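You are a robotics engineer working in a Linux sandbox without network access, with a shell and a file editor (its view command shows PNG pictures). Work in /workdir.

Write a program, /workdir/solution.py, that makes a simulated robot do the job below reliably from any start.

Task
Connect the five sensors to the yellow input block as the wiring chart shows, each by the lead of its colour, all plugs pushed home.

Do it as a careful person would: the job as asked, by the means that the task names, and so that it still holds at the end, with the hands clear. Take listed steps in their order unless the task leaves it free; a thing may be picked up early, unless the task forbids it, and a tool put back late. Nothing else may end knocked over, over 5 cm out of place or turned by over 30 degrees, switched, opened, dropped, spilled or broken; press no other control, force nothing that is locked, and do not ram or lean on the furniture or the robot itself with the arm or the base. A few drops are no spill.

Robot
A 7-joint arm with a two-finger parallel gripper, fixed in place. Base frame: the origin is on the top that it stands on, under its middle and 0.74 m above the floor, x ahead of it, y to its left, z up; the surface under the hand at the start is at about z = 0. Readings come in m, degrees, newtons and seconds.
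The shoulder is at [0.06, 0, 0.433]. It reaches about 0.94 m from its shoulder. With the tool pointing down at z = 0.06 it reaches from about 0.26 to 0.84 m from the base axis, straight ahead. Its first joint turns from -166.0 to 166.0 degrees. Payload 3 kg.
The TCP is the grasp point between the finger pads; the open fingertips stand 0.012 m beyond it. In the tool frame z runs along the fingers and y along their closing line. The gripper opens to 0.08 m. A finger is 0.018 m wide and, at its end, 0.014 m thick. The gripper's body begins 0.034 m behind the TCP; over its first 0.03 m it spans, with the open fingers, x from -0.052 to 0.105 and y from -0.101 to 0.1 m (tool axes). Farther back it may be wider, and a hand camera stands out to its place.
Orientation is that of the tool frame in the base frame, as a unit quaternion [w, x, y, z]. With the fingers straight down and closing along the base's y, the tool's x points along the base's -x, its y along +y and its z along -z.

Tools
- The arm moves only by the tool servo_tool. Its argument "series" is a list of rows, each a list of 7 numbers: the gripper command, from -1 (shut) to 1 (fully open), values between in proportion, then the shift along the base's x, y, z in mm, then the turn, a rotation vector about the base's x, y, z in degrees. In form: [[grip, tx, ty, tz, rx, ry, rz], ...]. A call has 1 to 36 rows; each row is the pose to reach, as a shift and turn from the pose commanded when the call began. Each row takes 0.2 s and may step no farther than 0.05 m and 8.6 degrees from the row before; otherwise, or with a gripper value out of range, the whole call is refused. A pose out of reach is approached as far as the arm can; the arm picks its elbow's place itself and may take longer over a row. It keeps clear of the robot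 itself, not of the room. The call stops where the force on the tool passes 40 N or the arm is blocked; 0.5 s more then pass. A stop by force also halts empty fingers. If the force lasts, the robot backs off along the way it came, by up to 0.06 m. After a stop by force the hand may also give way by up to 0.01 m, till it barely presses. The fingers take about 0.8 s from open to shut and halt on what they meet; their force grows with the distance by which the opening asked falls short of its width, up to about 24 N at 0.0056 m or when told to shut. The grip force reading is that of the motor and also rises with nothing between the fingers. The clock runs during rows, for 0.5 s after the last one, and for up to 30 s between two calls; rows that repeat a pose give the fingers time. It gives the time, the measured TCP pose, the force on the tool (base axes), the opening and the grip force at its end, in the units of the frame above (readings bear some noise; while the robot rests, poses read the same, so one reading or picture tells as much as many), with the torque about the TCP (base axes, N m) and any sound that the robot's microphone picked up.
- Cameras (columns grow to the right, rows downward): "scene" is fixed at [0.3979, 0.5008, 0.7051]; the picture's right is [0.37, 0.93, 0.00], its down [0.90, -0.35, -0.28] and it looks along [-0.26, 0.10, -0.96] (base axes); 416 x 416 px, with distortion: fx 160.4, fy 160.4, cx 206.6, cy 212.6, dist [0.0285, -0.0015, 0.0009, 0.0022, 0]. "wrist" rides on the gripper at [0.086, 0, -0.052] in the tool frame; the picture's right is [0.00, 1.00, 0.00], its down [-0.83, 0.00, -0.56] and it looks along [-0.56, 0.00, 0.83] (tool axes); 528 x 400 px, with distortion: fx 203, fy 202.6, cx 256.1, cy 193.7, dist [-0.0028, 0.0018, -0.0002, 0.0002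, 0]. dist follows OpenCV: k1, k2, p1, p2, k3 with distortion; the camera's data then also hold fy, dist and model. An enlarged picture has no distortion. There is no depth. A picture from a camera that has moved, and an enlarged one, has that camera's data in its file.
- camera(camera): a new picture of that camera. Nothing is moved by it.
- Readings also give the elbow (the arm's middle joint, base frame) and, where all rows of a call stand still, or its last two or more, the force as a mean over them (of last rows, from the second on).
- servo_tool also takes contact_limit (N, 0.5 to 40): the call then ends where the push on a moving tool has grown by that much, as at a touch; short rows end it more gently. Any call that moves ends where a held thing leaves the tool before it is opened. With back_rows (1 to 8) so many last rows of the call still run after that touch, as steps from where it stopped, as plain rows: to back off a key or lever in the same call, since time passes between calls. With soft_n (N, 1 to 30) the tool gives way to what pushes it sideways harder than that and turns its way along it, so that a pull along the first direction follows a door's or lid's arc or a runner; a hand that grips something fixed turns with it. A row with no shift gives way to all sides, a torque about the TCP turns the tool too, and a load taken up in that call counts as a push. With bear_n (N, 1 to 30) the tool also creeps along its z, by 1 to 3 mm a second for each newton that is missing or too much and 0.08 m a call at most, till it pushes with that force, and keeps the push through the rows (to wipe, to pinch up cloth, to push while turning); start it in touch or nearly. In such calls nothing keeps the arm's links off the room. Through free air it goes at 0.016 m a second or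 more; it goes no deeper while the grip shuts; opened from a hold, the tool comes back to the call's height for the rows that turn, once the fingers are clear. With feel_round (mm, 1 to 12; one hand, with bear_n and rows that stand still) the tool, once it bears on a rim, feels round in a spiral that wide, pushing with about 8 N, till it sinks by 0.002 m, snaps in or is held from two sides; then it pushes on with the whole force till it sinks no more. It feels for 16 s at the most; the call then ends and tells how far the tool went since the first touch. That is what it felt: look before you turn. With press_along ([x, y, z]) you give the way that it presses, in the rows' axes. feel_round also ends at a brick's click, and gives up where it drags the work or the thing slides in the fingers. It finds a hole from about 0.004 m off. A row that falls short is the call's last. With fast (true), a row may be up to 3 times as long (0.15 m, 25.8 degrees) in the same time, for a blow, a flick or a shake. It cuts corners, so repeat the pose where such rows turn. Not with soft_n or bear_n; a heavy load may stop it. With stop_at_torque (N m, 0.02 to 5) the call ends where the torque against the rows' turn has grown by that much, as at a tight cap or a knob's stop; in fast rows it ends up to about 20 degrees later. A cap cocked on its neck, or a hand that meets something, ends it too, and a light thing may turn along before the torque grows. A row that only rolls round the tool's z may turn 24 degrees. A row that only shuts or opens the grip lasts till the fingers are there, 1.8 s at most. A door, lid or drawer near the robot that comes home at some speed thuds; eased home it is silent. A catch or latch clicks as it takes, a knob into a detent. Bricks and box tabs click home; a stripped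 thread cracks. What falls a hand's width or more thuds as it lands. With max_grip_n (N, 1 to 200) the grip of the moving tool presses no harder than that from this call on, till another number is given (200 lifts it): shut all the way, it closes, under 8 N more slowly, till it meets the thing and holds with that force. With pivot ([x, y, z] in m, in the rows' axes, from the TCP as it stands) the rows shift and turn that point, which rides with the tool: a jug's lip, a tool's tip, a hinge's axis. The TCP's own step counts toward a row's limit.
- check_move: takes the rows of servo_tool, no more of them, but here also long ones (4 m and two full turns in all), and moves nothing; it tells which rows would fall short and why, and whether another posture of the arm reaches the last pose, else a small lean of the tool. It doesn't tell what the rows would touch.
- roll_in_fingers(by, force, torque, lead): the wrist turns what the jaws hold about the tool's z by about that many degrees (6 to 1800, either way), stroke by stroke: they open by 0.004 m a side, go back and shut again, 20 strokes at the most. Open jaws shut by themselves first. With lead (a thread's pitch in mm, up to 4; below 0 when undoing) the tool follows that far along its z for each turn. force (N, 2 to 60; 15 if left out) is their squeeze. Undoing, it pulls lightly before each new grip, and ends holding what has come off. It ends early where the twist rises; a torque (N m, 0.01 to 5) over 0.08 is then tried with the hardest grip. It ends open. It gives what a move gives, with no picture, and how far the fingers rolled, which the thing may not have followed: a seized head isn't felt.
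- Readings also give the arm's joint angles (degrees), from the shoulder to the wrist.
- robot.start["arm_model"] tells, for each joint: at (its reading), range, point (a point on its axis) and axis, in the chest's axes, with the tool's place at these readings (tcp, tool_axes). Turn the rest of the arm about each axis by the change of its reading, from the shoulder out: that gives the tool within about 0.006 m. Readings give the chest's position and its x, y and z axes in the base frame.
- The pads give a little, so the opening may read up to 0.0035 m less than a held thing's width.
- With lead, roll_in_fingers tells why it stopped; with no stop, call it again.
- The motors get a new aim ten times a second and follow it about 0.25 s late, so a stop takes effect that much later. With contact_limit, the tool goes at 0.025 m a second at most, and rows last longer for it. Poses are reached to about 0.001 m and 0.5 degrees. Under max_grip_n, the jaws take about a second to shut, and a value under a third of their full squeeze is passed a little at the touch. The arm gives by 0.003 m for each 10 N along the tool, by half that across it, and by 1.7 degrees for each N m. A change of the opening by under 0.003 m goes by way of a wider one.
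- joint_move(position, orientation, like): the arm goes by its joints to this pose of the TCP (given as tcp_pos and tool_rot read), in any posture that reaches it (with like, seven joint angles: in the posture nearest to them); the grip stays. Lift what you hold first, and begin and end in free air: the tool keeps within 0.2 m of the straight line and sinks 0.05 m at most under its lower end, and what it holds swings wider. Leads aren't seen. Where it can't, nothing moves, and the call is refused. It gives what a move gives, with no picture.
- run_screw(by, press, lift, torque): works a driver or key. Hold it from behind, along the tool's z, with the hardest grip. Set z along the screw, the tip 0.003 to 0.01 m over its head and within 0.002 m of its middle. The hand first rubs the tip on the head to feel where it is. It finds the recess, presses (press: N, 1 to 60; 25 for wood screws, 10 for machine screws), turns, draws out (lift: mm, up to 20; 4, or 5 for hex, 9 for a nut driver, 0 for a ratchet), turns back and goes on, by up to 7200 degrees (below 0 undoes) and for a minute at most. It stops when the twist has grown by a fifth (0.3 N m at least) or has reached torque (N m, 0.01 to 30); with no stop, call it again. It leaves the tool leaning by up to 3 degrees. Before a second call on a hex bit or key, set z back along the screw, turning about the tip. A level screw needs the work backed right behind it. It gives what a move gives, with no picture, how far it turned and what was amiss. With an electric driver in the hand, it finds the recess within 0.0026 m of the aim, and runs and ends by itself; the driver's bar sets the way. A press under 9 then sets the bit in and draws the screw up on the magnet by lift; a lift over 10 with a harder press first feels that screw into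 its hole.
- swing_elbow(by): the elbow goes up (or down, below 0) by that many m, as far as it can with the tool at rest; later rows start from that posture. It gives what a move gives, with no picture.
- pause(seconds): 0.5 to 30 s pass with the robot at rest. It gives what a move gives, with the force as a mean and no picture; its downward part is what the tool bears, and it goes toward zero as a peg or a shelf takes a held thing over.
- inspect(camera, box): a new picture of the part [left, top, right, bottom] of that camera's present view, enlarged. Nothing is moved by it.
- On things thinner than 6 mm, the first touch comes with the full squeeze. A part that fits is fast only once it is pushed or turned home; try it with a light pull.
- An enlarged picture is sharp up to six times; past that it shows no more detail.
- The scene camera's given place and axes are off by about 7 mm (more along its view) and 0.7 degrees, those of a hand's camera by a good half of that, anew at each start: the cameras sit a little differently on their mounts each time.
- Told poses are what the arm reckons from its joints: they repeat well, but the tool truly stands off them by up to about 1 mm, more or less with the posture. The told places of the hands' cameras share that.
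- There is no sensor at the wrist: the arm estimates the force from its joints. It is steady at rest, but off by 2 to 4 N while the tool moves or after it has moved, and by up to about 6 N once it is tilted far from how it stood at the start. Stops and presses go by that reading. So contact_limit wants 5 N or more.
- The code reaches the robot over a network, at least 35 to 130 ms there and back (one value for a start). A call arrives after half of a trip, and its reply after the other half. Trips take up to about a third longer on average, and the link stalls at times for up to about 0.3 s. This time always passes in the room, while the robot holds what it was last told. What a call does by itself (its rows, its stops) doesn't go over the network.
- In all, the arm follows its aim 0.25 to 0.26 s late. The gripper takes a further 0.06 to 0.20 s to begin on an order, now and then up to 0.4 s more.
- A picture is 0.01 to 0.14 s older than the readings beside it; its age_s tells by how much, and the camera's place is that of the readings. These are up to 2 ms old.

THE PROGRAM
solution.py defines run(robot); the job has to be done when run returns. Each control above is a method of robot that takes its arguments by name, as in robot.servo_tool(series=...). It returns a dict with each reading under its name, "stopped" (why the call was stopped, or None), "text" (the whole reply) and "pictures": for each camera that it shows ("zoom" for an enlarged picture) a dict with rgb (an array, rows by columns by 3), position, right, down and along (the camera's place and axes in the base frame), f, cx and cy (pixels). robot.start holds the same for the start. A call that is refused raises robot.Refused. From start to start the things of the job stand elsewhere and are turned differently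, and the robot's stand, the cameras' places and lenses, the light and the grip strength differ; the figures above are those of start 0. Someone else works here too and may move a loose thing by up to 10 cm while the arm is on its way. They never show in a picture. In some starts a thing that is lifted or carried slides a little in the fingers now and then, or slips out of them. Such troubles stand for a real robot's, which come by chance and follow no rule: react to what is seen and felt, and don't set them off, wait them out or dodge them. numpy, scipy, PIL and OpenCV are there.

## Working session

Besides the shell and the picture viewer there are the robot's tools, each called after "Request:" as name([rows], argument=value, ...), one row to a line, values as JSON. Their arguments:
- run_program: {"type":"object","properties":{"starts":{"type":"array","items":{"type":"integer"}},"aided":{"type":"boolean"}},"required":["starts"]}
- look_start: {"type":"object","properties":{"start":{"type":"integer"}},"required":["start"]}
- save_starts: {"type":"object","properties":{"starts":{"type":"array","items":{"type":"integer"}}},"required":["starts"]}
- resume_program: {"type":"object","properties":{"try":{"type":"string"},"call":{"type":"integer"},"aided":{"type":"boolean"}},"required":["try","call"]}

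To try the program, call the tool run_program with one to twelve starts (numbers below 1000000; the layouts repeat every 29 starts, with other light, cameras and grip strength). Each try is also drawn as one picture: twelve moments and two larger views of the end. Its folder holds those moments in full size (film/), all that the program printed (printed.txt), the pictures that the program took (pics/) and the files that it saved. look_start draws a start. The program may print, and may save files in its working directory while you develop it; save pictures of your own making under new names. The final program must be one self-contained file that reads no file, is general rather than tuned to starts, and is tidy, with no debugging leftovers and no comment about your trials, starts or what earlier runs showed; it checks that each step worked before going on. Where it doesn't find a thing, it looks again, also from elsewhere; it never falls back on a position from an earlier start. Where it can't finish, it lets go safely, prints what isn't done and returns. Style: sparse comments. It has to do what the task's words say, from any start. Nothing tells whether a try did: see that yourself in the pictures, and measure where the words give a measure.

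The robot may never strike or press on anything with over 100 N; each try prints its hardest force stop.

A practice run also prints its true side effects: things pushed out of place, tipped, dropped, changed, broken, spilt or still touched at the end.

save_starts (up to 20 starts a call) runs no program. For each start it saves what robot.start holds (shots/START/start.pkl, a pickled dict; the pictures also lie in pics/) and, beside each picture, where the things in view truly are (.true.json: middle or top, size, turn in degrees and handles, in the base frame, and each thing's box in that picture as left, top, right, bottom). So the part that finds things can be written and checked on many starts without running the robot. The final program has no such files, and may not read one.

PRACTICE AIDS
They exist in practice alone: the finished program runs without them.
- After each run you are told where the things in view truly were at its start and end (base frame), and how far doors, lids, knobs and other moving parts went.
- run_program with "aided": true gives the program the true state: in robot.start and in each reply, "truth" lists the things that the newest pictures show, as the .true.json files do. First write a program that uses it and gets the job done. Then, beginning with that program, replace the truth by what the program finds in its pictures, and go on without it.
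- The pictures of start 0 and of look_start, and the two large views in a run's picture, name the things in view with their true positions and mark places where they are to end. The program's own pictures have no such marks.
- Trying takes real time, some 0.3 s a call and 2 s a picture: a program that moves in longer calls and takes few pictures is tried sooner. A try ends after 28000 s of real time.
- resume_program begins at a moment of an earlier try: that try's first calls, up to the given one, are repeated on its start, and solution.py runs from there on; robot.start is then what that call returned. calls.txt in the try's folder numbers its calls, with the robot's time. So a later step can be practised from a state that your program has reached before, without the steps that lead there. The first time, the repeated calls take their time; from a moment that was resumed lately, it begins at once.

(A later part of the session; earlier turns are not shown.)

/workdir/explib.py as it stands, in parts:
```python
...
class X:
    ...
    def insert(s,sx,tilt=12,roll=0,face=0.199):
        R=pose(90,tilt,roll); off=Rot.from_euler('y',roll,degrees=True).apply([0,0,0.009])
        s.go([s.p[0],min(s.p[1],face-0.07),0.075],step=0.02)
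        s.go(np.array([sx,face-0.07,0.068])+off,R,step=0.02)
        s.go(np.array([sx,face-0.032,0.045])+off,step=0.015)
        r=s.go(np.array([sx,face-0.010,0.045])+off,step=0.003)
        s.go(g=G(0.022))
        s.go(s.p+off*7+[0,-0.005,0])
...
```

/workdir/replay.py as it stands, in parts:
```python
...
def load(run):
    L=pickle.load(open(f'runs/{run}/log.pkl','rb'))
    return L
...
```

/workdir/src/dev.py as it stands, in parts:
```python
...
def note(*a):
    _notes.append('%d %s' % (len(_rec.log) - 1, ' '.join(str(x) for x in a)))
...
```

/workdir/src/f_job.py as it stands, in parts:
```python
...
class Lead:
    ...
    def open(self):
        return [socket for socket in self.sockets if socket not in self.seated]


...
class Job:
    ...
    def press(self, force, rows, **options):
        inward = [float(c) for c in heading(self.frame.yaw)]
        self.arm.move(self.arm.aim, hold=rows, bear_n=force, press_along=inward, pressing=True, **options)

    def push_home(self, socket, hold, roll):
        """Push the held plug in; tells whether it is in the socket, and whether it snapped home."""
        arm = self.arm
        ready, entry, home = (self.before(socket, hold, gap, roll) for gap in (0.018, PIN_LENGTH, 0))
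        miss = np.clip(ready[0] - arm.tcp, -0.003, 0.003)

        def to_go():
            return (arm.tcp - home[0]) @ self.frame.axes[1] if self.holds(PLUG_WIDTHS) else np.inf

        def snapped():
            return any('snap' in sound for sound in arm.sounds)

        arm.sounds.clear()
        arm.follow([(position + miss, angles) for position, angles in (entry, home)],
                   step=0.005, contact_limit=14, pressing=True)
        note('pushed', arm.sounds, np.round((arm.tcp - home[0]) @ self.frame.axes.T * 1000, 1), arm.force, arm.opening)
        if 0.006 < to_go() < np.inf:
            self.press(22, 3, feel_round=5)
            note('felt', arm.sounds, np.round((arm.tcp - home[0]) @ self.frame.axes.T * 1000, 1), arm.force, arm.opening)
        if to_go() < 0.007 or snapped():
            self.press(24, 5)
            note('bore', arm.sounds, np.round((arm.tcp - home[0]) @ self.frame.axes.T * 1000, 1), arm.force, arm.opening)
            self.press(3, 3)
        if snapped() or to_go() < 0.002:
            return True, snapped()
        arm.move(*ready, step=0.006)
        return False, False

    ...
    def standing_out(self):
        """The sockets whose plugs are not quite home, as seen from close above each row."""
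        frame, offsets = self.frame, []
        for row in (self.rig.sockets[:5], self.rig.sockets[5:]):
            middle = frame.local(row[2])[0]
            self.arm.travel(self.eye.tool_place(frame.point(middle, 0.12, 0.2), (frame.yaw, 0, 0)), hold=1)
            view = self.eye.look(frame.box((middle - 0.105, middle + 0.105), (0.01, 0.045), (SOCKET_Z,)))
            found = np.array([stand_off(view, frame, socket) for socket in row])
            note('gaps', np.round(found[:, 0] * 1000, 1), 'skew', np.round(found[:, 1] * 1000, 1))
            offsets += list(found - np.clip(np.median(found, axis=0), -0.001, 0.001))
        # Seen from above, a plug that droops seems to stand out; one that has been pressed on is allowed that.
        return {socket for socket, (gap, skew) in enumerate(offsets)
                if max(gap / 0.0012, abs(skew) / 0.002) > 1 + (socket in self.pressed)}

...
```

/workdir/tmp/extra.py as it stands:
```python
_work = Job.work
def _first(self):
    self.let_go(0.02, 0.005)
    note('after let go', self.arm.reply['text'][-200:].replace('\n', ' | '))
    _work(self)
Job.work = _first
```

```bash
cd /workdir && ls runs | tail -30; grep -h "gaps" runs/*/notes.txt | wc -l; python3 - <<'E'
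import glob,re,numpy as np
allg=[]
for f in sorted(glob.glob('runs/*/notes.txt')):
    for l in open(f):
        if 'gaps' in l and 'skew' in l:
            m=re.findall(r'\[([^\]]*)\]',l)
            try:
                g=np.array([float(x) for x in m[0].replace(',',' ').split()]); s=np.array([float(x) for x in m[1].replace(',',' ').split()])
            except Exception as e: print(l); continue
            g2=g-np.clip(np.median(g),-1,1)
            allg+=list(g2)
            if g2.max()>0.6: print(f[5:-10], g, s)
allg=np.array(allg); print(len(allg), np.percentile(allg,[1,5,50,95,99]))
E
```

```text
039_start163
039_start164
039_start166
039_start167
039_start168
039_start171
040_start174
040_start176
040_start177
040_start178
040_start180
040_start186
040_start189
040_start190
040_start194
040_start199
040_start201
040_start202
041_start174
042_start174
043_start174
044_start174
045_start174
046_start174
047_start174
048_start174
049_start174
050_start174
051_start174
052_start174
138
038_start107 [-0.4 -0.8 -0.9 -0.9 -0. ] [0.1 0.2 0.2 0.6 1.6]
038_start136 [-0.4 -0.8  0.4 -0.4 -0.6] [-0.  -0.1 -0.4  0.6  0.5]
038_start58 [0.8 0.1 0.1 0.2 0.1] [-0.3 -0.3 -0.1  0.2  0.3]
038_start74 [ 1.  -0.   0.2  1.1  0.1] [-0.1 -0.4 -0.   0.6  0.5]
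039_start158 [0.2 1.8 0.2 0.1 0.1] [-0.9 -1.4 -0.5 -0.2  0.1]
039_start158 [-0.   0.8 -0.5  0.2 -0.5] [-0.3 -0.3 -0.1 -0.1  0.8]
039_start158 [ 0.2  1.7  0.2  0.1 -0. ] [-0.8 -1.  -0.3 -0.   0.2]
039_start158 [ 0.3  1.2 -0.   0.5 -0.2] [-0.6 -0.5 -0.1 -0.1  0.9]
039_start158 [ 0.1  1.3 -0.  -0.1 -0.2] [-0.6 -0.7 -0.   0.4  0.7]
039_start158 [-0.2  0.6 -0.5 -0.  -0.7] [-0.5 -0.4 -0.1 -0.1  0.7]
039_start163 [-0.2  0.9  0.1  1.  -0.4] [-0.2 -0.4 -0.3  0.7  0.1]
039_start164 [ 1.7 -0.2 -0.  -0.1 -0. ] [ 0.1 -0.3 -0.5 -0.1 -0. ]
039_start164 [ 0.5  0.5  2.1  0.4 -0. ] [-0.5  0.1  0.6  0.3  1. ]
039_start164 [ 0.4  0.4  1.6  0.4 -0. ] [-0.5  0.1 -0.3  0.2  0.8]
052_start174 [1.6 0.3 0.3 0.4 0.4] [ 0.1 -0.4 -0.2  0.2  0.3]
280 [-0.5   -0.3    0.     0.8    1.521]
```

```bash
cd /workdir && grep -h "bore" runs/0[345]*/notes.txt | sed -E 's/np\.float(64|32)//g' | python3 -c "
import sys,re,numpy as np
v=[]
for l in sys.stdin:
    m=re.findall(r'\[([^\]]*)\]',l)
    if len(m)>=3:
        try: v.append([float(x) for x in m[1].replace(',',' ').split()]+[float(x) for x in m[2].replace(',',' ').split()]+['snap' in m[0]])
        except Exception as e: pass
v=np.array(v); print(v.shape); print(np.percentile(v[:,1],[0,1,5,25,50,75,95,99,100])); print(np.sort(v[:,1])[-25:])
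"; tail -32 runs/052_start174/notes.txt | cut -c1-200
```

```text
(359, 7)
[-7.9   -6.684 -4.9   -2.7   -1.2   -0.25   0.9    2.184  2.5  ]
[0.9 0.9 0.9 0.9 0.9 0.9 0.9 0.9 1.  1.  1.1 1.1 1.3 1.4 1.4 1.4 1.4 1.7
 1.9 2.1 2.1 2.3 2.4 2.4 2.5]
24 pushed [] [-0.3  4.   0.2] [ 1.3 -2.5  0.1] 0.0109
25 bore ['snap'] [-0.8  0.5  0.3] [ 13.3 -16.    0.9] 0.0109
37 look [('w', [], [(-10, 194, 105), (-23, 180, 111)])]
37 choices [(np.float64(-17.4), 'w', False)]
38 drag white index 10 [ 46. 151.] -66 to [-29. 155.] lift 0.09 merit 7.3
42 down -0.1 F 0.9
43 closed 0.0031
54 look [('w', [], [(-39, 237, 152), (-92, 185, 102)])]
54 choices [(np.float64(-10.7), 'w', True), (np.float64(-10.7), 'w', True), (np.float64(-18.4), 'w', False)]
55 pick white [-39. 237.] 152 turn 0 gap 0.002 tilt 0 roll 0
58 close [ 2.6 -0.5] -0.2 1.55
59 regrasp turn 0 gap 0.002 tilt 0 roll 0
61 down 0.6 F 0.1
62 closed 0.0107
62 hang [-67. 180.] spot [179. 190.] socket 3 side 1
69 carry to 3 roll 0
71 pushed [] [-0.4  3.4 -0.2] [ 7.5 -7.1  0.8] 0.0107
72 bore ['snap'] [-0.4 -1.8 -0.2] [ 18.  -14.4   0.8] 0.0107
82 look [('w', [3], [(149, 268, -91)])]
82 choices [(np.float64(14.8), 'w', True), (np.float64(6.6), 'w', False)]
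83 pick white [149. 268.] -91 turn 0 gap 0.002 tilt 0 roll 0
85 close [1.  1.3] 0.3 1.59
86 regrasp turn 0 gap 0.002 tilt 0 roll 0
88 down 0.3 F 0.7
89 closed 0.0107
92 carry to 5 roll 0
94 pushed [] [-0.1  3.4  0.1] [ 5.7 -4.7  1. ] 0.0107
95 bore ['snap'] [ 0.1 -3.6  0.1] [ 16.2 -14.9   2.2] 0.0107
105 look []
107 gaps [1.6 0.3 0.3 0.4 0.4] skew [ 0.1 -0.4 -0.2  0.2  0.3]
109 gaps [0.6 0.6 0.4 0.6 0.4] skew [-0.3 -0.1  0.2  0.3  0.6]
111 setbacks [0.0, 0.0, 0.0, 0.0, 0.5]
```

```bash
cd /workdir && cat tmp/probe.py; cat res.py; sed -n 370,392p runs/052_start174/calls.txt | cut -c1-220
```

```text
def run(robot):
    print(robot.start['text'])
    robot.camera(camera='scene')
"""python3 res.py RUN [extra.py]: solution.py that resumes with that run's calibration"""
import sys,subprocess
from looks import *
run=sys.argv[1]; c=calib(run); st=withpics(run,load(run),0); p=st['pictures']['wrist']
A=lambda x:'np.array(%r)'%np.asarray(x).tolist()
code=f'''
def _eye(self, arm):
    self.arm=arm; self.size=np.array([528,400]); self.f={p['f']!r}; self.centre=np.array([{p['cx']!r},{p['cy']!r}])
    self.mount={A(c['mount'])}; self.axes={A(c['axes'])}; self.error={A(c['error'])}; self.gain={A(c['gain'])}.astype(np.float32)
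Eye.__init__=_eye
def survey(arm, eye):
    arm.grip=float(np.clip(arm.opening/0.04-1,-1,1)) if arm.opening>0.013 else -1.0
    return Rig(Frame({A(c['origin'])},{float(c['yaw'])}),{A(c['sockets'])},None)
def learn_wiring(*a):
    return {{'red':(0,6),'orange':(4,8),'yellow':(1,7),'blue':(2,9),'white':(3,5)}}
'''
if len(sys.argv)>2: code+=open(sys.argv[2]).read()
open('tmp/res_part.py','w').write(code)
subprocess.run(['./build.sh','tmp/res_part.py'])
370 438.6 s servo_tool
371 439.7 s servo_tool
372 440.7 s servo_tool
373 442.1 s servo_tool
374 442.2 s check_move
375 442.2 s check_move
376 445.4 s servo_tool
377 447.3 s servo_tool
378 449.1 s servo_tool
379 450.4 s servo_tool
380 452.8 s servo_tool
381 453.9 s servo_tool
382 455.1 s servo_tool
383 456.7 s servo_tool
384 457.6 s swing_elbow
385 459.4 s servo_tool
386 460.2 s swing_elbow
387 460.3 s inspect
388 460.4 s inspect
389 460.5 s inspect
390 460.5 s inspect
391 462.8 s check_move
392 465.8 s servo_tool
```

```bash
cd /workdir && cat > solution.py <<'E'
def run(robot):
    r=robot.camera(camera='wrist')
    print(r['tcp_pos'], r['opening'], r['contact_force'], r['joint angles'])
    for t in r.get('truth',[]):
        s=str(t)
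        if 'red' in s and 'plug' in s: print(s[:400])
E
```

```text
(no output)
```

Request:
resume_program(try="052_start174", call=378, aided=true)

```text
start 174: the program crashed; ended at 449 s after 1 calls; force stops 0; side effects: red lead a is still touched; picture: runs/053_start174/film.png
truly, at the start (base frame, m): red lead middle [0.414, 0.358, 0.002]; red plug middle [0.341, 0.448, 0.006], turned 29.0 degrees; red plug middle [0.378, 0.468, 0.006], turned 29.0 degrees; yellow lead middle [0.234, 0.184, 0.002]; yellow plug middle [0.136, 0.245, 0.006], turned 48.0 degrees; yellow plug middle [0.164, 0.276, 0.006], turned 48.0 degrees; blue lead middle [0.512, 0.409, 0.002]; blue plug middle [0.43, 0.491, 0.006], turned 34.0 degrees; blue plug middle [0.465, 0.515, 0.006], turned 34.0 degrees; white lead middle [0.352, 0.285, 0.004]; white plug middle [0.289, 0.377, 0.006], turned 22.0 degrees; white plug middle [0.324, 0.402, 0.006], turned 19.0 degrees; orange lead middle [0.337, 0.211, 0.003]; orange plug middle [0.239, 0.285, 0.006], turned 43.0 degrees; orange plug middle [0.281, 0.303, 0.006], turned 49.0 degrees; wiring chart middle [0.162, 0.562, 0.145], turned 46.0 degrees
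truly, at the end (base frame, m): red lead middle [0.271, 0.354, 0.027]; red plug middle [0.112, 0.304, 0.045], turned 43.0 degrees; red plug middle [0.321, 0.513, 0.045], turned 45.0 degrees; yellow lead middle [0.302, 0.381, 0.025]; yellow plug middle [0.145, 0.336, 0.045], turned 45.0 degrees; yellow plug middle [0.346, 0.538, 0.045], turned 45.0 degrees; blue lead middle [0.333, 0.43, 0.023]; blue plug middle [0.176, 0.368, 0.045], turned 45.0 degrees; blue plug middle [0.396, 0.587, 0.045], turned 45.0 degrees; white lead middle [0.427, 0.429, 0.009]; white plug middle [0.388, 0.326, 0.006], turned 150.0 degrees; white plug middle [0.369, 0.327, 0.006], turned 156.0 degrees; orange lead middle [0.375, 0.425, 0.018]; orange plug middle [0.24, 0.432, 0.045], turned 45.0 degrees; orange plug middle [0.371, 0.563, 0.045], turned 45.0 degrees; wiring chart middle [0.162, 0.562, 0.145], turned 46.0 degrees
Traceback (most recent call last):
  File "solution.py", line 3, in run
    print(r['tcp_pos'], r['opening'], r['contact_force'], r['joint angles'])
          ~^^^^^^^^^^^
KeyError: 'tcp_pos'
```

```bash
cd /workdir && cat > solution.py <<'E'
def run(robot):
    print(robot.start['text'])
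    r=robot.camera(camera='wrist')
    for t in r.get('truth',[]):
        s=str(t)
        if 'red' in s and 'plug' in s: print(s[:400])
E
```

```text
(no output)
```

Request:
resume_program(try="052_start174", call=379, aided=true)

```text
start 174: the program ran to its end; ended at 451 s after 1 calls; force stops 0; side effects: red lead a is still touched; picture: runs/054_start174/film.png
truly, at the start (base frame, m): red lead middle [0.414, 0.358, 0.002]; red plug middle [0.341, 0.448, 0.006], turned 29.0 degrees; red plug middle [0.378, 0.468, 0.006], turned 29.0 degrees; yellow lead middle [0.234, 0.184, 0.002]; yellow plug middle [0.136, 0.245, 0.006], turned 48.0 degrees; yellow plug middle [0.164, 0.276, 0.006], turned 48.0 degrees; blue lead middle [0.512, 0.409, 0.002]; blue plug middle [0.43, 0.491, 0.006], turned 34.0 degrees; blue plug middle [0.465, 0.515, 0.006], turned 34.0 degrees; white lead middle [0.352, 0.285, 0.004]; white plug middle [0.289, 0.377, 0.006], turned 22.0 degrees; white plug middle [0.324, 0.402, 0.006], turned 19.0 degrees; orange lead middle [0.337, 0.211, 0.003]; orange plug middle [0.239, 0.285, 0.006], turned 43.0 degrees; orange plug middle [0.281, 0.303, 0.006], turned 49.0 degrees; wiring chart middle [0.162, 0.562, 0.145], turned 46.0 degrees
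truly, at the end (base frame, m): red lead middle [0.272, 0.353, 0.027]; red plug middle [0.113, 0.303, 0.045], turned 44.0 degrees; red plug middle [0.321, 0.513, 0.045], turned 45.0 degrees; yellow lead middle [0.302, 0.381, 0.025]; yellow plug middle [0.145, 0.336, 0.045], turned 45.0 degrees; yellow plug middle [0.346, 0.538, 0.045], turned 45.0 degrees; blue lead middle [0.333, 0.43, 0.023]; blue plug middle [0.176, 0.368, 0.045], turned 45.0 degrees; blue plug middle [0.396, 0.587, 0.045], turned 45.0 degrees; white lead middle [0.427, 0.429, 0.009]; white plug middle [0.388, 0.326, 0.006], turned 150.0 degrees; white plug middle [0.369, 0.327, 0.006], turned 156.0 degrees; orange lead middle [0.375, 0.425, 0.018]; orange plug middle [0.24, 0.432, 0.045], turned 45.0 degrees; orange plug middle [0.371, 0.563, 0.045], turned 45.0 degrees; wiring chart middle [0.162, 0.562, 0.145], turned 46.0 degrees
time: 450.4
tcp_pos: [0.1145, 0.3053, 0.0556]
tool_rot: [0.09, 0.915, -0.392, -0.042]
contact_force: [4.2, -6.4, -2.3]
mean force: [4.87, -6.53, -1.08]
wrist_torque: [0.46, -0.3, -0.93]
opening: 0.0109
grip_force: 23.3
joint angles: [57.9, 31.5, 11.0, 157.4, -21.7, 2.1, -44.1]
elbow: [0.171, 0.207, 0.6599]
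joints allow a turn about the tool's z of: [230.0, -200.0]
chest position: [0.0, -0.0001, 0.4332]
chest axes: [[1.0, 0.0, 0.0], [0.0, 1.0, 0.0], [0.0, 0.0, 1.0]]
{'name': 'red plug', 'centre': [0.113, 0.303, 0.045], 'size': [0.012, 0.012, 0.048], 'yaw': 44.0, 'tilt': 90, 'foot_top_z': [0.039, 0.052]}
{'name': 'red plug', 'centre': [0.321, 0.513, 0.045], 'size': [0.012, 0.012, 0.048], 'yaw': 45.0, 'tilt': 91, 'foot_top_z': [0.038, 0.052]}
```

Request:
resume_program(try="052_start174", call=380, aided=true)

```text
start 174: the program ran to its end; ended at 453 s after 1 calls; force stops 0; side effects: none; picture: runs/055_start174/film.png
truly, at the start (base frame, m): red lead middle [0.414, 0.358, 0.002]; red plug middle [0.341, 0.448, 0.006], turned 29.0 degrees; red plug middle [0.378, 0.468, 0.006], turned 29.0 degrees; yellow lead middle [0.234, 0.184, 0.002]; yellow plug middle [0.136, 0.245, 0.006], turned 48.0 degrees; yellow plug middle [0.164, 0.276, 0.006], turned 48.0 degrees; blue lead middle [0.512, 0.409, 0.002]; blue plug middle [0.43, 0.491, 0.006], turned 34.0 degrees; blue plug middle [0.465, 0.515, 0.006], turned 34.0 degrees; white lead middle [0.352, 0.285, 0.004]; white plug middle [0.289, 0.377, 0.006], turned 22.0 degrees; white plug middle [0.324, 0.402, 0.006], turned 19.0 degrees; orange lead middle [0.337, 0.211, 0.003]; orange plug middle [0.239, 0.285, 0.006], turned 43.0 degrees; orange plug middle [0.281, 0.303, 0.006], turned 49.0 degrees; wiring chart middle [0.162, 0.562, 0.145], turned 46.0 degrees
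truly, at the end (base frame, m): red lead middle [0.272, 0.353, 0.027]; red plug middle [0.113, 0.303, 0.045], turned 44.0 degrees; red plug middle [0.321, 0.513, 0.045], turned 45.0 degrees; yellow lead middle [0.302, 0.381, 0.025]; yellow plug middle [0.145, 0.336, 0.045], turned 45.0 degrees; yellow plug middle [0.346, 0.538, 0.045], turned 45.0 degrees; blue lead middle [0.333, 0.43, 0.023]; blue plug middle [0.176, 0.368, 0.045], turned 45.0 degrees; blue plug middle [0.396, 0.587, 0.045], turned 45.0 degrees; white lead middle [0.427, 0.429, 0.009]; white plug middle [0.388, 0.326, 0.006], turned 150.0 degrees; white plug middle [0.369, 0.327, 0.006], turned 156.0 degrees; orange lead middle [0.375, 0.425, 0.018]; orange plug middle [0.24, 0.432, 0.045], turned 45.0 degrees; orange plug middle [0.371, 0.563, 0.045], turned 45.0 degrees; wiring chart middle [0.162, 0.562, 0.145], turned 46.0 degrees
time: 452.8
tcp_pos: [0.1145, 0.3052, 0.0556]
tool_rot: [0.089, 0.915, -0.391, -0.041]
contact_force: [0.1, 1.9, -3.2]
mean force: [0.0, 1.45, -3.08]
wrist_torque: [-0.37, 0.11, 0.1]
opening: 0.0197
grip_force: 0.1
joint angles: [58.0, 31.5, 10.8, 157.4, -21.8, 2.0, -44.1]
elbow: [0.171, 0.207, 0.6599]
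joints allow a turn about the tool's z of: [230.0, -200.0]
chest position: [0.0, -0.0001, 0.4332]
chest axes: [[1.0, 0.0, 0.0], [0.0, 1.0, 0.0], [0.0, 0.0, 1.0]]
{'name': 'red plug', 'centre': [0.113, 0.303, 0.045], 'size': [0.012, 0.012, 0.048], 'yaw': 44.0, 'tilt': 90, 'foot_top_z': [0.039, 0.052]}
{'name': 'red plug', 'centre': [0.321, 0.513, 0.045], 'size': [0.012, 0.012, 0.048], 'yaw': 45.0, 'tilt': 91, 'foot_top_z': [0.038, 0.052]}
```

Request:
resume_program(try="052_start174", call=382, aided=true)

```text
start 174: the program ran to its end; ended at 455 s after 1 calls; force stops 0; side effects: none; picture: runs/056_start174/film.png
truly, at the start (base frame, m): red lead middle [0.414, 0.358, 0.002]; red plug middle [0.341, 0.448, 0.006], turned 29.0 degrees; red plug middle [0.378, 0.468, 0.006], turned 29.0 degrees; yellow lead middle [0.234, 0.184, 0.002]; yellow plug middle [0.136, 0.245, 0.006], turned 48.0 degrees; yellow plug middle [0.164, 0.276, 0.006], turned 48.0 degrees; blue lead middle [0.512, 0.409, 0.002]; blue plug middle [0.43, 0.491, 0.006], turned 34.0 degrees; blue plug middle [0.465, 0.515, 0.006], turned 34.0 degrees; white lead middle [0.352, 0.285, 0.004]; white plug middle [0.289, 0.377, 0.006], turned 22.0 degrees; white plug middle [0.324, 0.402, 0.006], turned 19.0 degrees; orange lead middle [0.337, 0.211, 0.003]; orange plug middle [0.239, 0.285, 0.006], turned 43.0 degrees; orange plug middle [0.281, 0.303, 0.006], turned 49.0 degrees; wiring chart middle [0.162, 0.562, 0.145], turned 46.0 degrees
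truly, at the end (base frame, m): red lead middle [0.272, 0.353, 0.027]; red plug middle [0.113, 0.303, 0.045], turned 44.0 degrees; red plug middle [0.321, 0.513, 0.045], turned 45.0 degrees; yellow lead middle [0.302, 0.381, 0.025]; yellow plug middle [0.145, 0.336, 0.045], turned 45.0 degrees; yellow plug middle [0.346, 0.538, 0.045], turned 45.0 degrees; blue lead middle [0.333, 0.43, 0.023]; blue plug middle [0.176, 0.368, 0.045], turned 45.0 degrees; blue plug middle [0.396, 0.587, 0.045], turned 45.0 degrees; white lead middle [0.427, 0.429, 0.009]; white plug middle [0.388, 0.326, 0.006], turned 150.0 degrees; white plug middle [0.369, 0.327, 0.006], turned 156.0 degrees; orange lead middle [0.375, 0.425, 0.018]; orange plug middle [0.24, 0.432, 0.045], turned 45.0 degrees; orange plug middle [0.371, 0.563, 0.045], turned 45.0 degrees; wiring chart middle [0.162, 0.562, 0.145], turned 46.0 degrees
time: 455.1
tcp_pos: [0.1173, 0.3034, 0.0768]
tool_rot: [0.094, 0.92, -0.379, -0.041]
contact_force: [2.4, 2.4, -1.2]
mean force: [2.52, 2.35, -1.37]
wrist_torque: [-0.32, 0.36, 0.07]
opening: 0.0449
grip_force: 0.1
joint angles: [52.8, 26.8, 15.5, 159.2, -21.6, 6.2, -46.1]
elbow: [0.172, 0.183, 0.6789]
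joints allow a turn about the tool's z of: [230.0, -200.0]
chest position: [0.0, -0.0001, 0.4332]
chest axes: [[1.0, 0.0, 0.0], [0.0, 1.0, 0.0], [0.0, 0.0, 1.0]]
{'name': 'red plug', 'centre': [0.113, 0.303, 0.045], 'size': [0.012, 0.012, 0.048], 'yaw': 44.0, 'tilt': 90, 'foot_top_z': [0.039, 0.052]}
{'name': 'red plug', 'centre': [0.321, 0.513, 0.045], 'size': [0.012, 0.012, 0.048], 'yaw': 45.0, 'tilt': 91, 'foot_top_z': [0.038, 0.052]}
```

```bash
cd /workdir && cat > tmp/ease.py <<'E'
import glob,pickle,numpy as np,sys
sys.path.insert(0,'.')
rows=[]
for f in sorted(glob.glob('runs/03[89]*/log.pkl'))+['runs/052_start174/log.pkl']:
    log=pickle.load(open(f,'rb'))
    if not rows: print(type(log), type(log[5]), log[5] if not isinstance(log[5],dict) else log[5].keys())
    break
E
python3 tmp/ease.py | cut -c1-900; cat calls.py; cat src/dev.py
```

```text
<class 'list'> <class 'tuple'> ('inspect', {'camera': 'wrist', 'box': [0, 0, 528, 400]}, {'stopped': None, 'text': '1.00 times; it has an f, cx and cy of its own', '1.00 times; it has an f, cx and cy of its own': '', 'pictures': {'zoom': {'position': array([ 0.5335, -0.101 ,  0.3959]), 'right': array([-0.9999, -0.015 ,  0.001 ]), 'down': array([-0.01  ,  0.7152,  0.6989]), 'along': array([-0.0112,  0.6988, -0.7153]), 'f': 202.0, 'cx': 256.3, 'cy': 193.2, 'age_s': 0.031}}}, 1798061296.4620416)
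import sys,numpy as np
from replay import load
L=load(sys.argv[1]); a,b=(int(sys.argv[2]),int(sys.argv[3])) if len(sys.argv)>3 else (0,100000)
skip=('time','tcp_pos','tool_rot','contact_f','wrist_t','opening','grip_f','joint','elbow','chest','mean f','stops so')
for i,(n,kw,r,t) in enumerate(L):
    if not a<=i<=b: continue
    if isinstance(r,str): print(i,n,'REFUSED',r[:200]); continue
    if 'tcp_pos' in r:
        ex=[l[:200] for l in r['text'].split('\n') if not l.startswith(skip)] if i else ''
        print(i,n[:5],r['time'],np.round(np.array(r['tcp_pos'])*1000,1).tolist(),'F',r['contact_force'],'o',r['opening'],np.round(r['joint angles']).astype(int).tolist(),ex or '')
    elif n=='check_move' and 'would fall short' in r: print(i,n,r['text'][:200])


# ---- development only ----
import pickle as _pickle, time as _time, traceback as _tb
class _Rec:
    def __init__(s, robot):
        s._r = robot; s.start = robot.start; s.Refused = robot.Refused; s.log = [('start', {}, s._strip(robot.start), 0)]
    def _strip(s, r):
        r = dict(r); r['pictures'] = {k: {a: b for a, b in p.items() if a != 'rgb'} for k, p in r.get('pictures', {}).items()}
        return r
    def __getattr__(s, name):
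        def call(**kw):
            try:
                r = getattr(s._r, name)(**kw)
            except s.Refused as e:
                s.log.append((name, kw, str(e), _time.time())); raise
            s.log.append((name, kw, s._strip(r), _time.time()))
            return r
        return call
_run = run
_notes = []
def note(*a):
    _notes.append('%d %s' % (len(_rec.log) - 1, ' '.join(str(x) for x in a)))
def run(robot):
    global _rec
    _rec = _Rec(robot)
    try:
        _run(_rec)
    except Exception:
        print(_tb.format_exc()[-900:])
    _pickle.dump(_rec.log, open('log.pkl', 'wb'))
    open('notes.txt', 'w').write('\n'.join(_notes) + '\n')
```

```bash
cd /workdir && cat > tmp/ease.py <<'E'
import glob,pickle,numpy as np,sys
sys.path.insert(0,'.')
rows=[]
for f in sorted(glob.glob('runs/03[89]*/log.pkl'))+['runs/041_start174/log.pkl','runs/052_start174/log.pkl']:
    log=pickle.load(open(f,'rb'))
    for i,(n,kw,r,t) in enumerate(log):
        if n=='servo_tool' and kw.get('bear_n')==3 and not isinstance(r,str):
            a=np.array(kw['press_along']); p=log[i-1][2]; q=log[i+1][2]; 
            back=(np.array(p['tcp_pos'])-r['tcp_pos'])@a*1000
            fwd=(np.array(q['tcp_pos'])-r['tcp_pos'])@a*1000
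            rows.append((back,fwd,-np.array(p['contact_force'])@a,-np.array(r['contact_force'])@a,-np.array(q['contact_force'])@a,r['joint angles'][5],f[5:-8],i))
v=np.array([r[:6] for r in rows]); print(len(v))
np.set_printoptions(precision=1,suppress=True)
print(np.percentile(v,[0,5,25,50,75,95,100],axis=0))
for r in sorted(rows)[-12:]: print(np.array(r[:6]),r[6:])
print(rows[-3:])
E
python3 tmp/ease.py
```

```text
254
[[ -0.3  -1.5  16.8  -0.8  -2.8 -26.1]
 [ -0.   -0.4  19.2   0.5  -1.4 -14.6]
 [  0.1   0.   22.5   1.5  -0.3  -3.5]
 [  0.1   0.1  23.7   2.1   0.4   9.8]
 [  0.1   0.8  24.6   2.8   1.3  23.7]
 [  0.2   1.4  25.3   3.8   2.2  34.6]
 [  1.3   2.2  27.3   7.5   4.   40. ]]
[ 0.2  0.  25.9  1.   0.8 21.5] ('039_start158', 410)
[ 0.2 -0.4 21.6  2.1  3.5  1.9] ('039_start146', 44)
[ 0.2 -0.1 24.8  2.5 -1.8 -9.1] ('039_start158', 454)
[  0.2   0.8  23.3   0.9  -0.8 -10.2] ('039_start158', 433)
[ 0.3  0.1 23.3  2.3  0.7 -3.5] ('038_start136', 46)
[ 0.3  0.  21.7  6.3 -0.4  1.5] ('038_start107', 221)
[ 0.3  0.3 25.2  2.2  2.1  6.4] ('039_start163', 155)
[ 0.3  0.1 23.6  2.8 -2.1 -6. ] ('039_start155', 261)
[ 0.4  0.1 25.6  3.3  3.7  3.2] ('039_start166', 116)
[  0.6  -0.   26.1   2.8   0.7 -11.9] ('038_start102', 190)
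[ 1.3 -0.2 19.5  6.   0.3 -7.1] ('039_start164', 260)
[ 1.3 -0.1 20.7  7.5 -1.3  2.1] ('052_start174', 26)
[(np.float64(1.3436938767699405), np.float64(-0.07064680256689258), np.float64(20.716496381540015), np.float64(7.493924197176661), np.float64(-1.2715147527489916), 2.1, '052_start174', 26), (np.float64(0.14154899204274435), np.float64(0.0), np.float64(22.912548853474632), np.float64(1.345481585133087), np.float64(0.35451094737939587), 1.0, '052_start174', 73), (np.float64(0.14142129858821573), np.float64(1.2731747676575864), np.float64(21.991841937924274), np.float64(3.325124378459307), np.float64(0.9200684482778121), 14.8, '052_start174', 96)]
```

```bash
cd /workdir && python3 - <<'E'
p='src/f_job.py'; s=open(p).read()
s=s.replace('''    def push_home(self, socket, hold, roll):
''','''    def seat(self):
        """Press the held plug on and ease off; once more if easing off drew it back."""
        for _ in range(2):
            self.press(24, 5)
            note('bore', self.arm.sounds, self.arm.force, self.arm.opening)
            deepest = self.arm.tcp
            self.press(8, 3)
            note('eased', np.round((self.arm.tcp - deepest) @ self.frame.axes.T * 1000, 1), self.arm.force)
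            if (self.arm.tcp - deepest) @ self.frame.axes[1] < 0.0006:
                return

    def push_home(self, socket, hold, roll):
''')
s=s.replace('''            self.press(24, 5)
            note('bore', arm.sounds, np.round((arm.tcp - home[0]) @ self.frame.axes.T * 1000, 1), arm.force, arm.opening)
            self.press(3, 3)
''','''            self.seat()
''')
s=s.replace('''                self.press(24, 5)
                note('bore again', self.arm.sounds)
                self.press(3, 3)
''','''                self.seat()
''')
s=s.replace('''                if max(gap / 0.0012, abs(skew) / 0.002) > 1 + (socket in self.pressed)}''','''                if max(gap / 0.001, abs(skew) / 0.002) > (2.4 if socket in self.pressed else 1)}''')
open(p,'w').write(s)
E
grep -n "seat()" src/f_job.py
cat > solution.py <<'E'
def run(robot):
    a=[-0.7071,0.7071,0.0]
    for f,n in ((24,6),(8,4)):
        r=robot.servo_tool(series=[[-1,0,0,0,0,0,0]]*n,bear_n=f,press_along=a); print(r['tcp_pos'],r['contact_force'])
    r=robot.servo_tool(series=[[-0.5,0,0,0,0,0,0]]); print(r['tcp_pos'],r['contact_force'])
    r=robot.camera(camera='wrist')
    for t in r.get('truth',[]):
        s=str(t)
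        if 'red' in s and 'plug' in s: print(s[:100])
E
```

```text
481:            self.seat()
495:                self.seat()
```

Request:
resume_program(try="052_start174", call=377, aided=true)

```text
start 174: the program ran to its end; ended at 452 s after 4 calls; force stops 0; side effects: none; picture: runs/057_start174/film.png
truly, at the start (base frame, m): red lead middle [0.414, 0.358, 0.002]; red plug middle [0.341, 0.448, 0.006], turned 29.0 degrees; red plug middle [0.378, 0.468, 0.006], turned 29.0 degrees; yellow lead middle [0.234, 0.184, 0.002]; yellow plug middle [0.136, 0.245, 0.006], turned 48.0 degrees; yellow plug middle [0.164, 0.276, 0.006], turned 48.0 degrees; blue lead middle [0.512, 0.409, 0.002]; blue plug middle [0.43, 0.491, 0.006], turned 34.0 degrees; blue plug middle [0.465, 0.515, 0.006], turned 34.0 degrees; white lead middle [0.352, 0.285, 0.004]; white plug middle [0.289, 0.377, 0.006], turned 22.0 degrees; white plug middle [0.324, 0.402, 0.006], turned 19.0 degrees; orange lead middle [0.337, 0.211, 0.003]; orange plug middle [0.239, 0.285, 0.006], turned 43.0 degrees; orange plug middle [0.281, 0.303, 0.006], turned 49.0 degrees; wiring chart middle [0.162, 0.562, 0.145], turned 46.0 degrees
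truly, at the end (base frame, m): red lead middle [0.272, 0.353, 0.027]; red plug middle [0.113, 0.304, 0.045], turned 44.0 degrees; red plug middle [0.321, 0.513, 0.045], turned 45.0 degrees; yellow lead middle [0.302, 0.381, 0.025]; yellow plug middle [0.145, 0.336, 0.045], turned 45.0 degrees; yellow plug middle [0.346, 0.538, 0.045], turned 45.0 degrees; blue lead middle [0.333, 0.43, 0.023]; blue plug middle [0.176, 0.368, 0.045], turned 45.0 degrees; blue plug middle [0.396, 0.587, 0.045], turned 45.0 degrees; white lead middle [0.427, 0.429, 0.009]; white plug middle [0.388, 0.326, 0.006], turned 150.0 degrees; white plug middle [0.369, 0.327, 0.006], turned 156.0 degrees; orange lead middle [0.375, 0.425, 0.018]; orange plug middle [0.24, 0.432, 0.045], turned 45.0 degrees; orange plug middle [0.371, 0.563, 0.045], turned 45.0 degrees; wiring chart middle [0.162, 0.562, 0.145], turned 46.0 degrees
[0.1134, 0.306, 0.0553] [13.3, -16.0, 0.9]
[0.114, 0.3055, 0.0554] [3.7, -6.4, 0.0]
[0.1141, 0.3053, 0.0554] [0.2, 1.2, -3.2]
{'name': 'red plug', 'centre': [0.113, 0.304, 0.045], 'size': [0.012, 0.012, 0.048], 'yaw': 44.0, 't
{'name': 'red plug', 'centre': [0.321, 0.513, 0.045], 'size': [0.012, 0.012, 0.048], 'yaw': 45.0, 't
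```

```bash
cd /workdir && cat > solution.py <<'E'
def run(robot):
    a=[-0.7071,0.7071,0.0]
    def show(r): print(round((r['tcp_pos'][0]-r['tcp_pos'][1])*707.1,1),r['tcp_pos'],r['contact_force'],r['wrist_torque'],r['tool_rot'])
    for f,n in ((24,6),(8,4),(24,6),(8,4),(24,6)):
        r=robot.servo_tool(series=[[-1,0,0,0,0,0,0]]*n,bear_n=f,press_along=a); show(r)
    r=robot.servo_tool(series=[[-0.5,0,0,0,0,0,0]]); show(r)
    r=robot.camera(camera='wrist')
    for t in r.get('truth',[]):
        s=str(t)
        if 'red' in s and 'plug' in s: print(s[:100])
E
```

```text
(no output)
```

Request:
resume_program(try="052_start174", call=377, aided=true)

```text
start 174: the program ran to its end; ended at 457 s after 7 calls; force stops 0; side effects: none; picture: runs/058_start174/film.png
truly, at the start (base frame, m): red lead middle [0.414, 0.358, 0.002]; red plug middle [0.341, 0.448, 0.006], turned 29.0 degrees; red plug middle [0.378, 0.468, 0.006], turned 29.0 degrees; yellow lead middle [0.234, 0.184, 0.002]; yellow plug middle [0.136, 0.245, 0.006], turned 48.0 degrees; yellow plug middle [0.164, 0.276, 0.006], turned 48.0 degrees; blue lead middle [0.512, 0.409, 0.002]; blue plug middle [0.43, 0.491, 0.006], turned 34.0 degrees; blue plug middle [0.465, 0.515, 0.006], turned 34.0 degrees; white lead middle [0.352, 0.285, 0.004]; white plug middle [0.289, 0.377, 0.006], turned 22.0 degrees; white plug middle [0.324, 0.402, 0.006], turned 19.0 degrees; orange lead middle [0.337, 0.211, 0.003]; orange plug middle [0.239, 0.285, 0.006], turned 43.0 degrees; orange plug middle [0.281, 0.303, 0.006], turned 49.0 degrees; wiring chart middle [0.162, 0.562, 0.145], turned 46.0 degrees
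truly, at the end (base frame, m): red lead middle [0.272, 0.354, 0.027]; red plug middle [0.113, 0.304, 0.045], turned 45.0 degrees; red plug middle [0.321, 0.513, 0.045], turned 45.0 degrees; yellow lead middle [0.302, 0.381, 0.025]; yellow plug middle [0.145, 0.336, 0.045], turned 45.0 degrees; yellow plug middle [0.346, 0.538, 0.045], turned 45.0 degrees; blue lead middle [0.333, 0.43, 0.023]; blue plug middle [0.176, 0.368, 0.045], turned 45.0 degrees; blue plug middle [0.396, 0.587, 0.045], turned 45.0 degrees; white lead middle [0.427, 0.429, 0.009]; white plug middle [0.388, 0.326, 0.006], turned 150.0 degrees; white plug middle [0.369, 0.327, 0.006], turned 156.0 degrees; orange lead middle [0.375, 0.425, 0.018]; orange plug middle [0.24, 0.432, 0.045], turned 45.0 degrees; orange plug middle [0.371, 0.563, 0.045], turned 45.0 degrees; wiring chart middle [0.162, 0.562, 0.145], turned 46.0 degrees
-136.2 [0.1134, 0.306, 0.0553] [13.3, -16.0, 0.9] [0.57, -0.4, -1.23] [0.093, 0.911, -0.4, -0.041]
-135.4 [0.114, 0.3055, 0.0554] [3.7, -6.4, 0.0] [0.31, 0.13, -1.28] [0.091, 0.913, -0.395, -0.043]
-136.3 [0.1134, 0.3061, 0.0558] [16.7, -16.5, -2.7] [-0.39, 0.08, 0.0] [0.089, 0.912, -0.398, -0.04]
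-135.9 [0.1137, 0.3059, 0.0559] [4.5, -6.8, -0.1] [-0.16, 0.2, -0.91] [0.088, 0.913, -0.396, -0.042]
-136.5 [0.1133, 0.3063, 0.0561] [14.6, -22.1, 8.5] [1.06, -0.82, -1.37] [0.088, 0.912, -0.399, -0.04]
-138.3 [0.112, 0.3076, 0.0567] [10.9, -15.9, 5.8] [0.63, -0.05, -1.61] [0.087, 0.909, -0.406, -0.042]
{'name': 'red plug', 'centre': [0.113, 0.304, 0.045], 'size': [0.012, 0.012, 0.048], 'yaw': 45.0, 't
{'name': 'red plug', 'centre': [0.321, 0.513, 0.045], 'size': [0.012, 0.012, 0.048], 'yaw': 45.0, 't
```

```bash
cd /workdir && grep -H "carry to" runs/0[2-5]*/notes.txt | grep -v "roll 0$" | sed 's/runs.//; s/.notes.txt//' | tail -50; echo; grep -h "carry to" runs/0[2-5]*/notes.txt | wc -l; grep -n "def plug_grasps" -A62 src/e_grasp.py
```

```text
021_start0:285 carry to 0 roll 12
021_start10:276 carry to 0 roll 12
021_start11:163 carry to 0 roll 12
021_start13:197 carry to 0 roll 12
021_start3:232 carry to 0 roll 12
021_start7:105 carry to 0 roll 12
021_start8:248 carry to 0 roll 12
024_start30:39 carry to 0 roll 12
024_start41:205 carry to 0 roll 12
024_start44:161 carry to 0 roll 12
024_start48:215 carry to 0 roll 12
024_start49:168 carry to 0 roll 12
024_start51:239 carry to 0 roll 12
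024_start56:226 carry to 0 roll 12
030_start61:168 carry to 0 roll 12
030_start63:120 carry to 0 roll 12
030_start66:253 carry to 0 roll 12
030_start66:419 carry to 0 roll 12
030_start69:163 carry to 0 roll 12
030_start70:154 carry to 0 roll 12
030_start70:394 carry to 0 roll 12
030_start77:264 carry to 0 roll 12
030_start78:169 carry to 0 roll 12
030_start85:250 carry to 0 roll 12
038_start102:186 carry to 0 roll 12
038_start107:217 carry to 0 roll 12
038_start136:169 carry to 0 roll 12
038_start58:324 carry to 0 roll 12
038_start60:193 carry to 0 roll 12
038_start74:185 carry to 0 roll 12
039_start146:40 carry to 0 roll 12
039_start152:176 carry to 0 roll 12
039_start155:257 carry to 0 roll 12
039_start158:158 carry to 0 roll 12
039_start164:256 carry to 0 roll 12
039_start164:354 carry to 0 roll 12
039_start166:112 carry to 0 roll 12
039_start167:293 carry to 0 roll 12
041_start174:276 carry to 0 roll 12
052_start174:22 carry to 0 roll 12

582
61:def plug_grasps(plan, plug, plugged):
62-    """Ways to take a plug by its body, best first; where cables are near, the fingertips stay above them."""
63-    if is_covered(plan, plug):
64-        return []
65-    bed = placed(patch((-0.034, 0.024), (-0.011, 0.011)), plug.at, plug.angle)
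66-    bare = (plan.at(plan.others(plug.colour), bed) > 0.5).sum() < 8
67-    radius, outward = plan.polar(plug.at)
68-    grasps, heights = [], (False, True) if bare else (True,)
69-    for shift, turn, high in itertools.product((-0.003, 0.001, -0.007), (0, 10, -10, 20, -20), heights):
70-        angle, middle = plug.angle + turn, plug.at + plug.ahead * shift
71-        options = []
72-        for opening in (0.028, 0.024, 0.021, 0.018):
73-            ats = middle + np.array([0, 0.001, -0.001, 0.002, -0.002])[:, None] * pointing(angle + 90)
74-            rooms = np.minimum(finger_room(plan, ats, np.full(5, angle), opening, high), 0.004) - np.arange(5) * 5e-5
75-            options.append((rooms.max() - opening / 200, opening, ats[rooms.argmax()], rooms.max()))
76-        _, opening, at, room = max(options, key=lambda option: option[:2])
77-        if room < 0.0009:
78-            continue
79-        merit = room * 1000 - abs(shift + 0.003) * 200 - abs(turn) / 10 - 2.5 * high
80-        leans = [(0, 0, OVER_CABLES)] if high else [(0, 0, 0.002), (15, 0, 0.001)]
81-        if radius < NEAR_BASE and not high:
82-            leans = [(0, 10 * np.sign(wrap(angle - outward)), 0.0007), (-15, 0, 0.001)]
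83-            merit += 2
84-        for tilt, roll, gap in leans:
85-            grasp = Grasp(at, angle, opening, merit - abs(tilt) / 15, tilt, roll, shift, gap=gap)
86-            if hand_is_clear(grasp, plugged):
87-                grasps.append(grasp)
88-                if radius >= NEAR_BASE:
89-                    break
90-    return sorted(grasps, key=lambda grasp: -grasp.merit)
91-
92-
93-def cable_grasps(plan, colour, path, plugged):
94-    """Ways to take a cable alone, at any point of its path and from either side."""
95-    others, own = plan.others(colour), plan.mask(colour)
96-    grasps = []
97-    for index in range(2, len(path) - 2):
98-        at, angle = path[index - 1:index + 2].mean(0), angle_of(path[index - 2] - path[index + 2])
99-        room, opening = max((min(finger_room(plan, at, angle, w), 0.003) - w / 100, w) for w in (0.016, 0.013, 0.0105))
100-        gap, overhang = 0.001, at[1] - plan.edge
101-        if overhang > 0.008:
102-            if overhang > 0.06 or footprints(at, angle, opening)[:, 1].min() < plan.edge + 0.006:
103-                continue
104-            gap = -0.004 - 0.3 * overhang  # past the edge a cable sags
105-        between = placed(patch((-0.012, 0.012), (-opening / 2, opening / 2)), at, angle)
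106-        area = plan.at(own, between).sum()
107-        if room < 0.0008 or plan.at(others, between).sum() > 3 or not 55 < area < 160:
108-            continue
109-        radius, outward = plan.polar(at)
110-        for side in (angle, angle + 180):
111-            merit = room * 1000 - abs(wrap(side)) / 180 + 200 * min(gap, 0)
112-            grasp = Grasp(at, wrap(side), opening, merit, index=index, gap=gap)
113-            if radius < NEAR_BASE:
114-                askew = wrap(outward - side)
115-                if abs(askew) > 75:
116-                    continue
117-                grasp.angle += np.clip(askew, -25, 25)
118-                grasp.tilt, grasp.opening, grasp.gap = -28, 0.022, 0.0005
119-                if finger_room(plan, at, grasp.angle, grasp.opening) < 0.0008:
120-                    continue
121-            if hand_is_clear(grasp, plugged):
122-                grasps.append(grasp)
123-    return grasps
```

```bash
cd /workdir && cat > tmp/ease2.py <<'E'
import glob,pickle,numpy as np,sys
from scipy.spatial.transform import Rotation
np.set_printoptions(precision=2,suppress=True)
tz=[]
for f in sorted(glob.glob('runs/03[089]*/log.pkl'))+['runs/041_start174/log.pkl','runs/052_start174/log.pkl']:
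    log=pickle.load(open(f,'rb'))
    for i,(n,kw,r,t) in enumerate(log):
        if n=='servo_tool' and kw.get('bear_n')==3 and not isinstance(r,str):
            a=np.array(kw['press_along']); p=log[i-1][2]; q=log[i+1][2]; o=log[i-2][2]
            w,x,y,z=p['tool_rot']
            yaw,roll,tilt=(Rotation.from_quat([x,y,z,w])*Rotation.from_quat([0,1,0,0]).inv()).as_euler('ZXY',degrees=True)
            back=(np.array(p['tcp_pos'])-r['tcp_pos'])@a*1000
            fwd=(np.array(q['tcp_pos'])-r['tcp_pos'])@a*1000
            if abs(roll)>6:
                print(f[5:-8],i,'roll %.0f tilt %.0f z %.1f'%(roll,-tilt,p['tcp_pos'][2]*1000),'adv %.1f back %.1f fwd %.1f'%((np.array(p['tcp_pos'])-o['tcp_pos'])@a*1000,back,fwd),'Tz',p['wrist_torque'][2],r['wrist_torque'][2],q['wrist_torque'][2],'Fz',p['contact_force'][2],'j6',p['joint angles'][5])
            else: tz.append(p['wrist_torque'][2])
print(np.percentile(tz,[0,5,50,95,100]))
E
python3 tmp/ease2.py
```

```text
030_start61 172 roll 12 tilt -1 z 54.1 adv 2.1 back 0.1 fwd 0.0 Tz 0.1 -0.54 0.0 Fz -15.6 j6 -6.0
030_start63 124 roll 12 tilt -1 z 53.2 adv 3.8 back 0.1 fwd 0.0 Tz 0.16 0.14 0.1 Fz 4.5 j6 -5.3
030_start66 257 roll 12 tilt -0 z 53.5 adv 4.8 back 1.0 fwd 0.0 Tz -0.72 -0.73 -0.07 Fz -4.7 j6 -6.8
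030_start66 423 roll 12 tilt -1 z 52.3 adv 1.2 back 0.1 fwd 0.4 Tz 0.19 -0.05 -0.08 Fz 3.9 j6 -5.1
030_start69 167 roll 12 tilt -0 z 53.5 adv 4.3 back 0.2 fwd 0.0 Tz -0.11 -0.05 0.02 Fz 1.8 j6 2.9
030_start70 158 roll 12 tilt -0 z 53.1 adv 4.9 back 0.6 fwd 0.1 Tz -1.24 -1.19 -0.15 Fz 2.8 j6 -6.3
030_start70 398 roll 12 tilt -1 z 52.7 adv 1.3 back 0.1 fwd 0.0 Tz -0.09 -0.18 -0.25 Fz 4.2 j6 -5.0
030_start77 268 roll 12 tilt 0 z 53.5 adv 5.0 back 0.5 fwd -0.0 Tz -1.12 -0.81 -0.04 Fz 3.6 j6 -6.6
030_start78 173 roll 12 tilt -0 z 53.8 adv 4.0 back 0.1 fwd 0.0 Tz 0.05 0.07 0.06 Fz 3.6 j6 2.3
030_start85 254 roll 12 tilt -1 z 55.1 adv 1.0 back 0.2 fwd 0.0 Tz 0.08 0.01 0.01 Fz 2.1 j6 -4.5
038_start102 190 roll 12 tilt 0 z 53.8 adv 4.6 back 0.6 fwd -0.0 Tz -1.0 -0.5 0.13 Fz -12.4 j6 -10.8
038_start107 221 roll 12 tilt 0 z 54.5 adv 5.0 back 0.3 fwd 0.0 Tz -0.1 -0.71 -0.08 Fz 2.7 j6 1.8
038_start136 173 roll 12 tilt -0 z 53.6 adv 2.8 back 0.1 fwd 0.1 Tz -0.06 -0.07 -0.17 Fz 3.0 j6 2.8
038_start58 328 roll 12 tilt -0 z 53.0 adv 4.7 back 0.2 fwd -1.5 Tz -0.57 -0.67 -0.51 Fz 3.9 j6 7.6
038_start60 197 roll 12 tilt -1 z 52.9 adv 1.8 back 0.1 fwd 0.3 Tz 0.01 -0.23 -0.33 Fz 5.6 j6 2.7
038_start74 190 roll 12 tilt -1 z 51.4 adv 0.1 back 0.0 fwd 0.7 Tz 0.13 0.06 0.0 Fz 2.8 j6 2.5
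039_start146 44 roll 12 tilt -0 z 52.1 adv 6.6 back 0.2 fwd -0.4 Tz -0.12 -0.01 -0.16 Fz 2.7 j6 2.6
039_start152 180 roll 12 tilt -0 z 53.1 adv 3.9 back 0.2 fwd 0.0 Tz 0.07 -0.64 -0.03 Fz 0.5 j6 -5.6
039_start155 261 roll 12 tilt -0 z 53.0 adv 4.9 back 0.3 fwd 0.1 Tz -0.69 -0.87 0.0 Fz -1.5 j6 -5.1
039_start158 162 roll 12 tilt -0 z 52.9 adv 0.8 back 0.1 fwd -0.4 Tz 0.03 -0.08 -0.05 Fz 2.9 j6 2.7
039_start164 260 roll 12 tilt 0 z 53.0 adv 5.1 back 1.3 fwd -0.2 Tz -1.31 -0.91 0.09 Fz 8.2 j6 -7.0
039_start164 358 roll 12 tilt -1 z 53.2 adv 2.3 back 0.1 fwd 0.0 Tz 0.16 0.08 0.03 Fz 3.1 j6 -5.4
039_start166 116 roll 12 tilt -1 z 55.0 adv 2.1 back 0.4 fwd 0.1 Tz 0.04 -0.03 -0.1 Fz 1.7 j6 3.6
039_start167 297 roll 13 tilt -0 z 52.6 adv 0.1 back 0.1 fwd 0.1 Tz 0.29 0.2 0.1 Fz 4.5 j6 3.9
041_start174 280 roll 12 tilt -0 z 53.2 adv 4.0 back 0.1 fwd 0.0 Tz -0.18 -0.62 0.01 Fz 1.6 j6 2.9
052_start174 26 roll 12 tilt 0 z 55.4 adv 3.5 back 1.3 fwd -0.1 Tz -1.23 -0.93 0.1 Fz 0.9 j6 2.6
[-0.37 -0.16  0.08  0.28  0.47]
```

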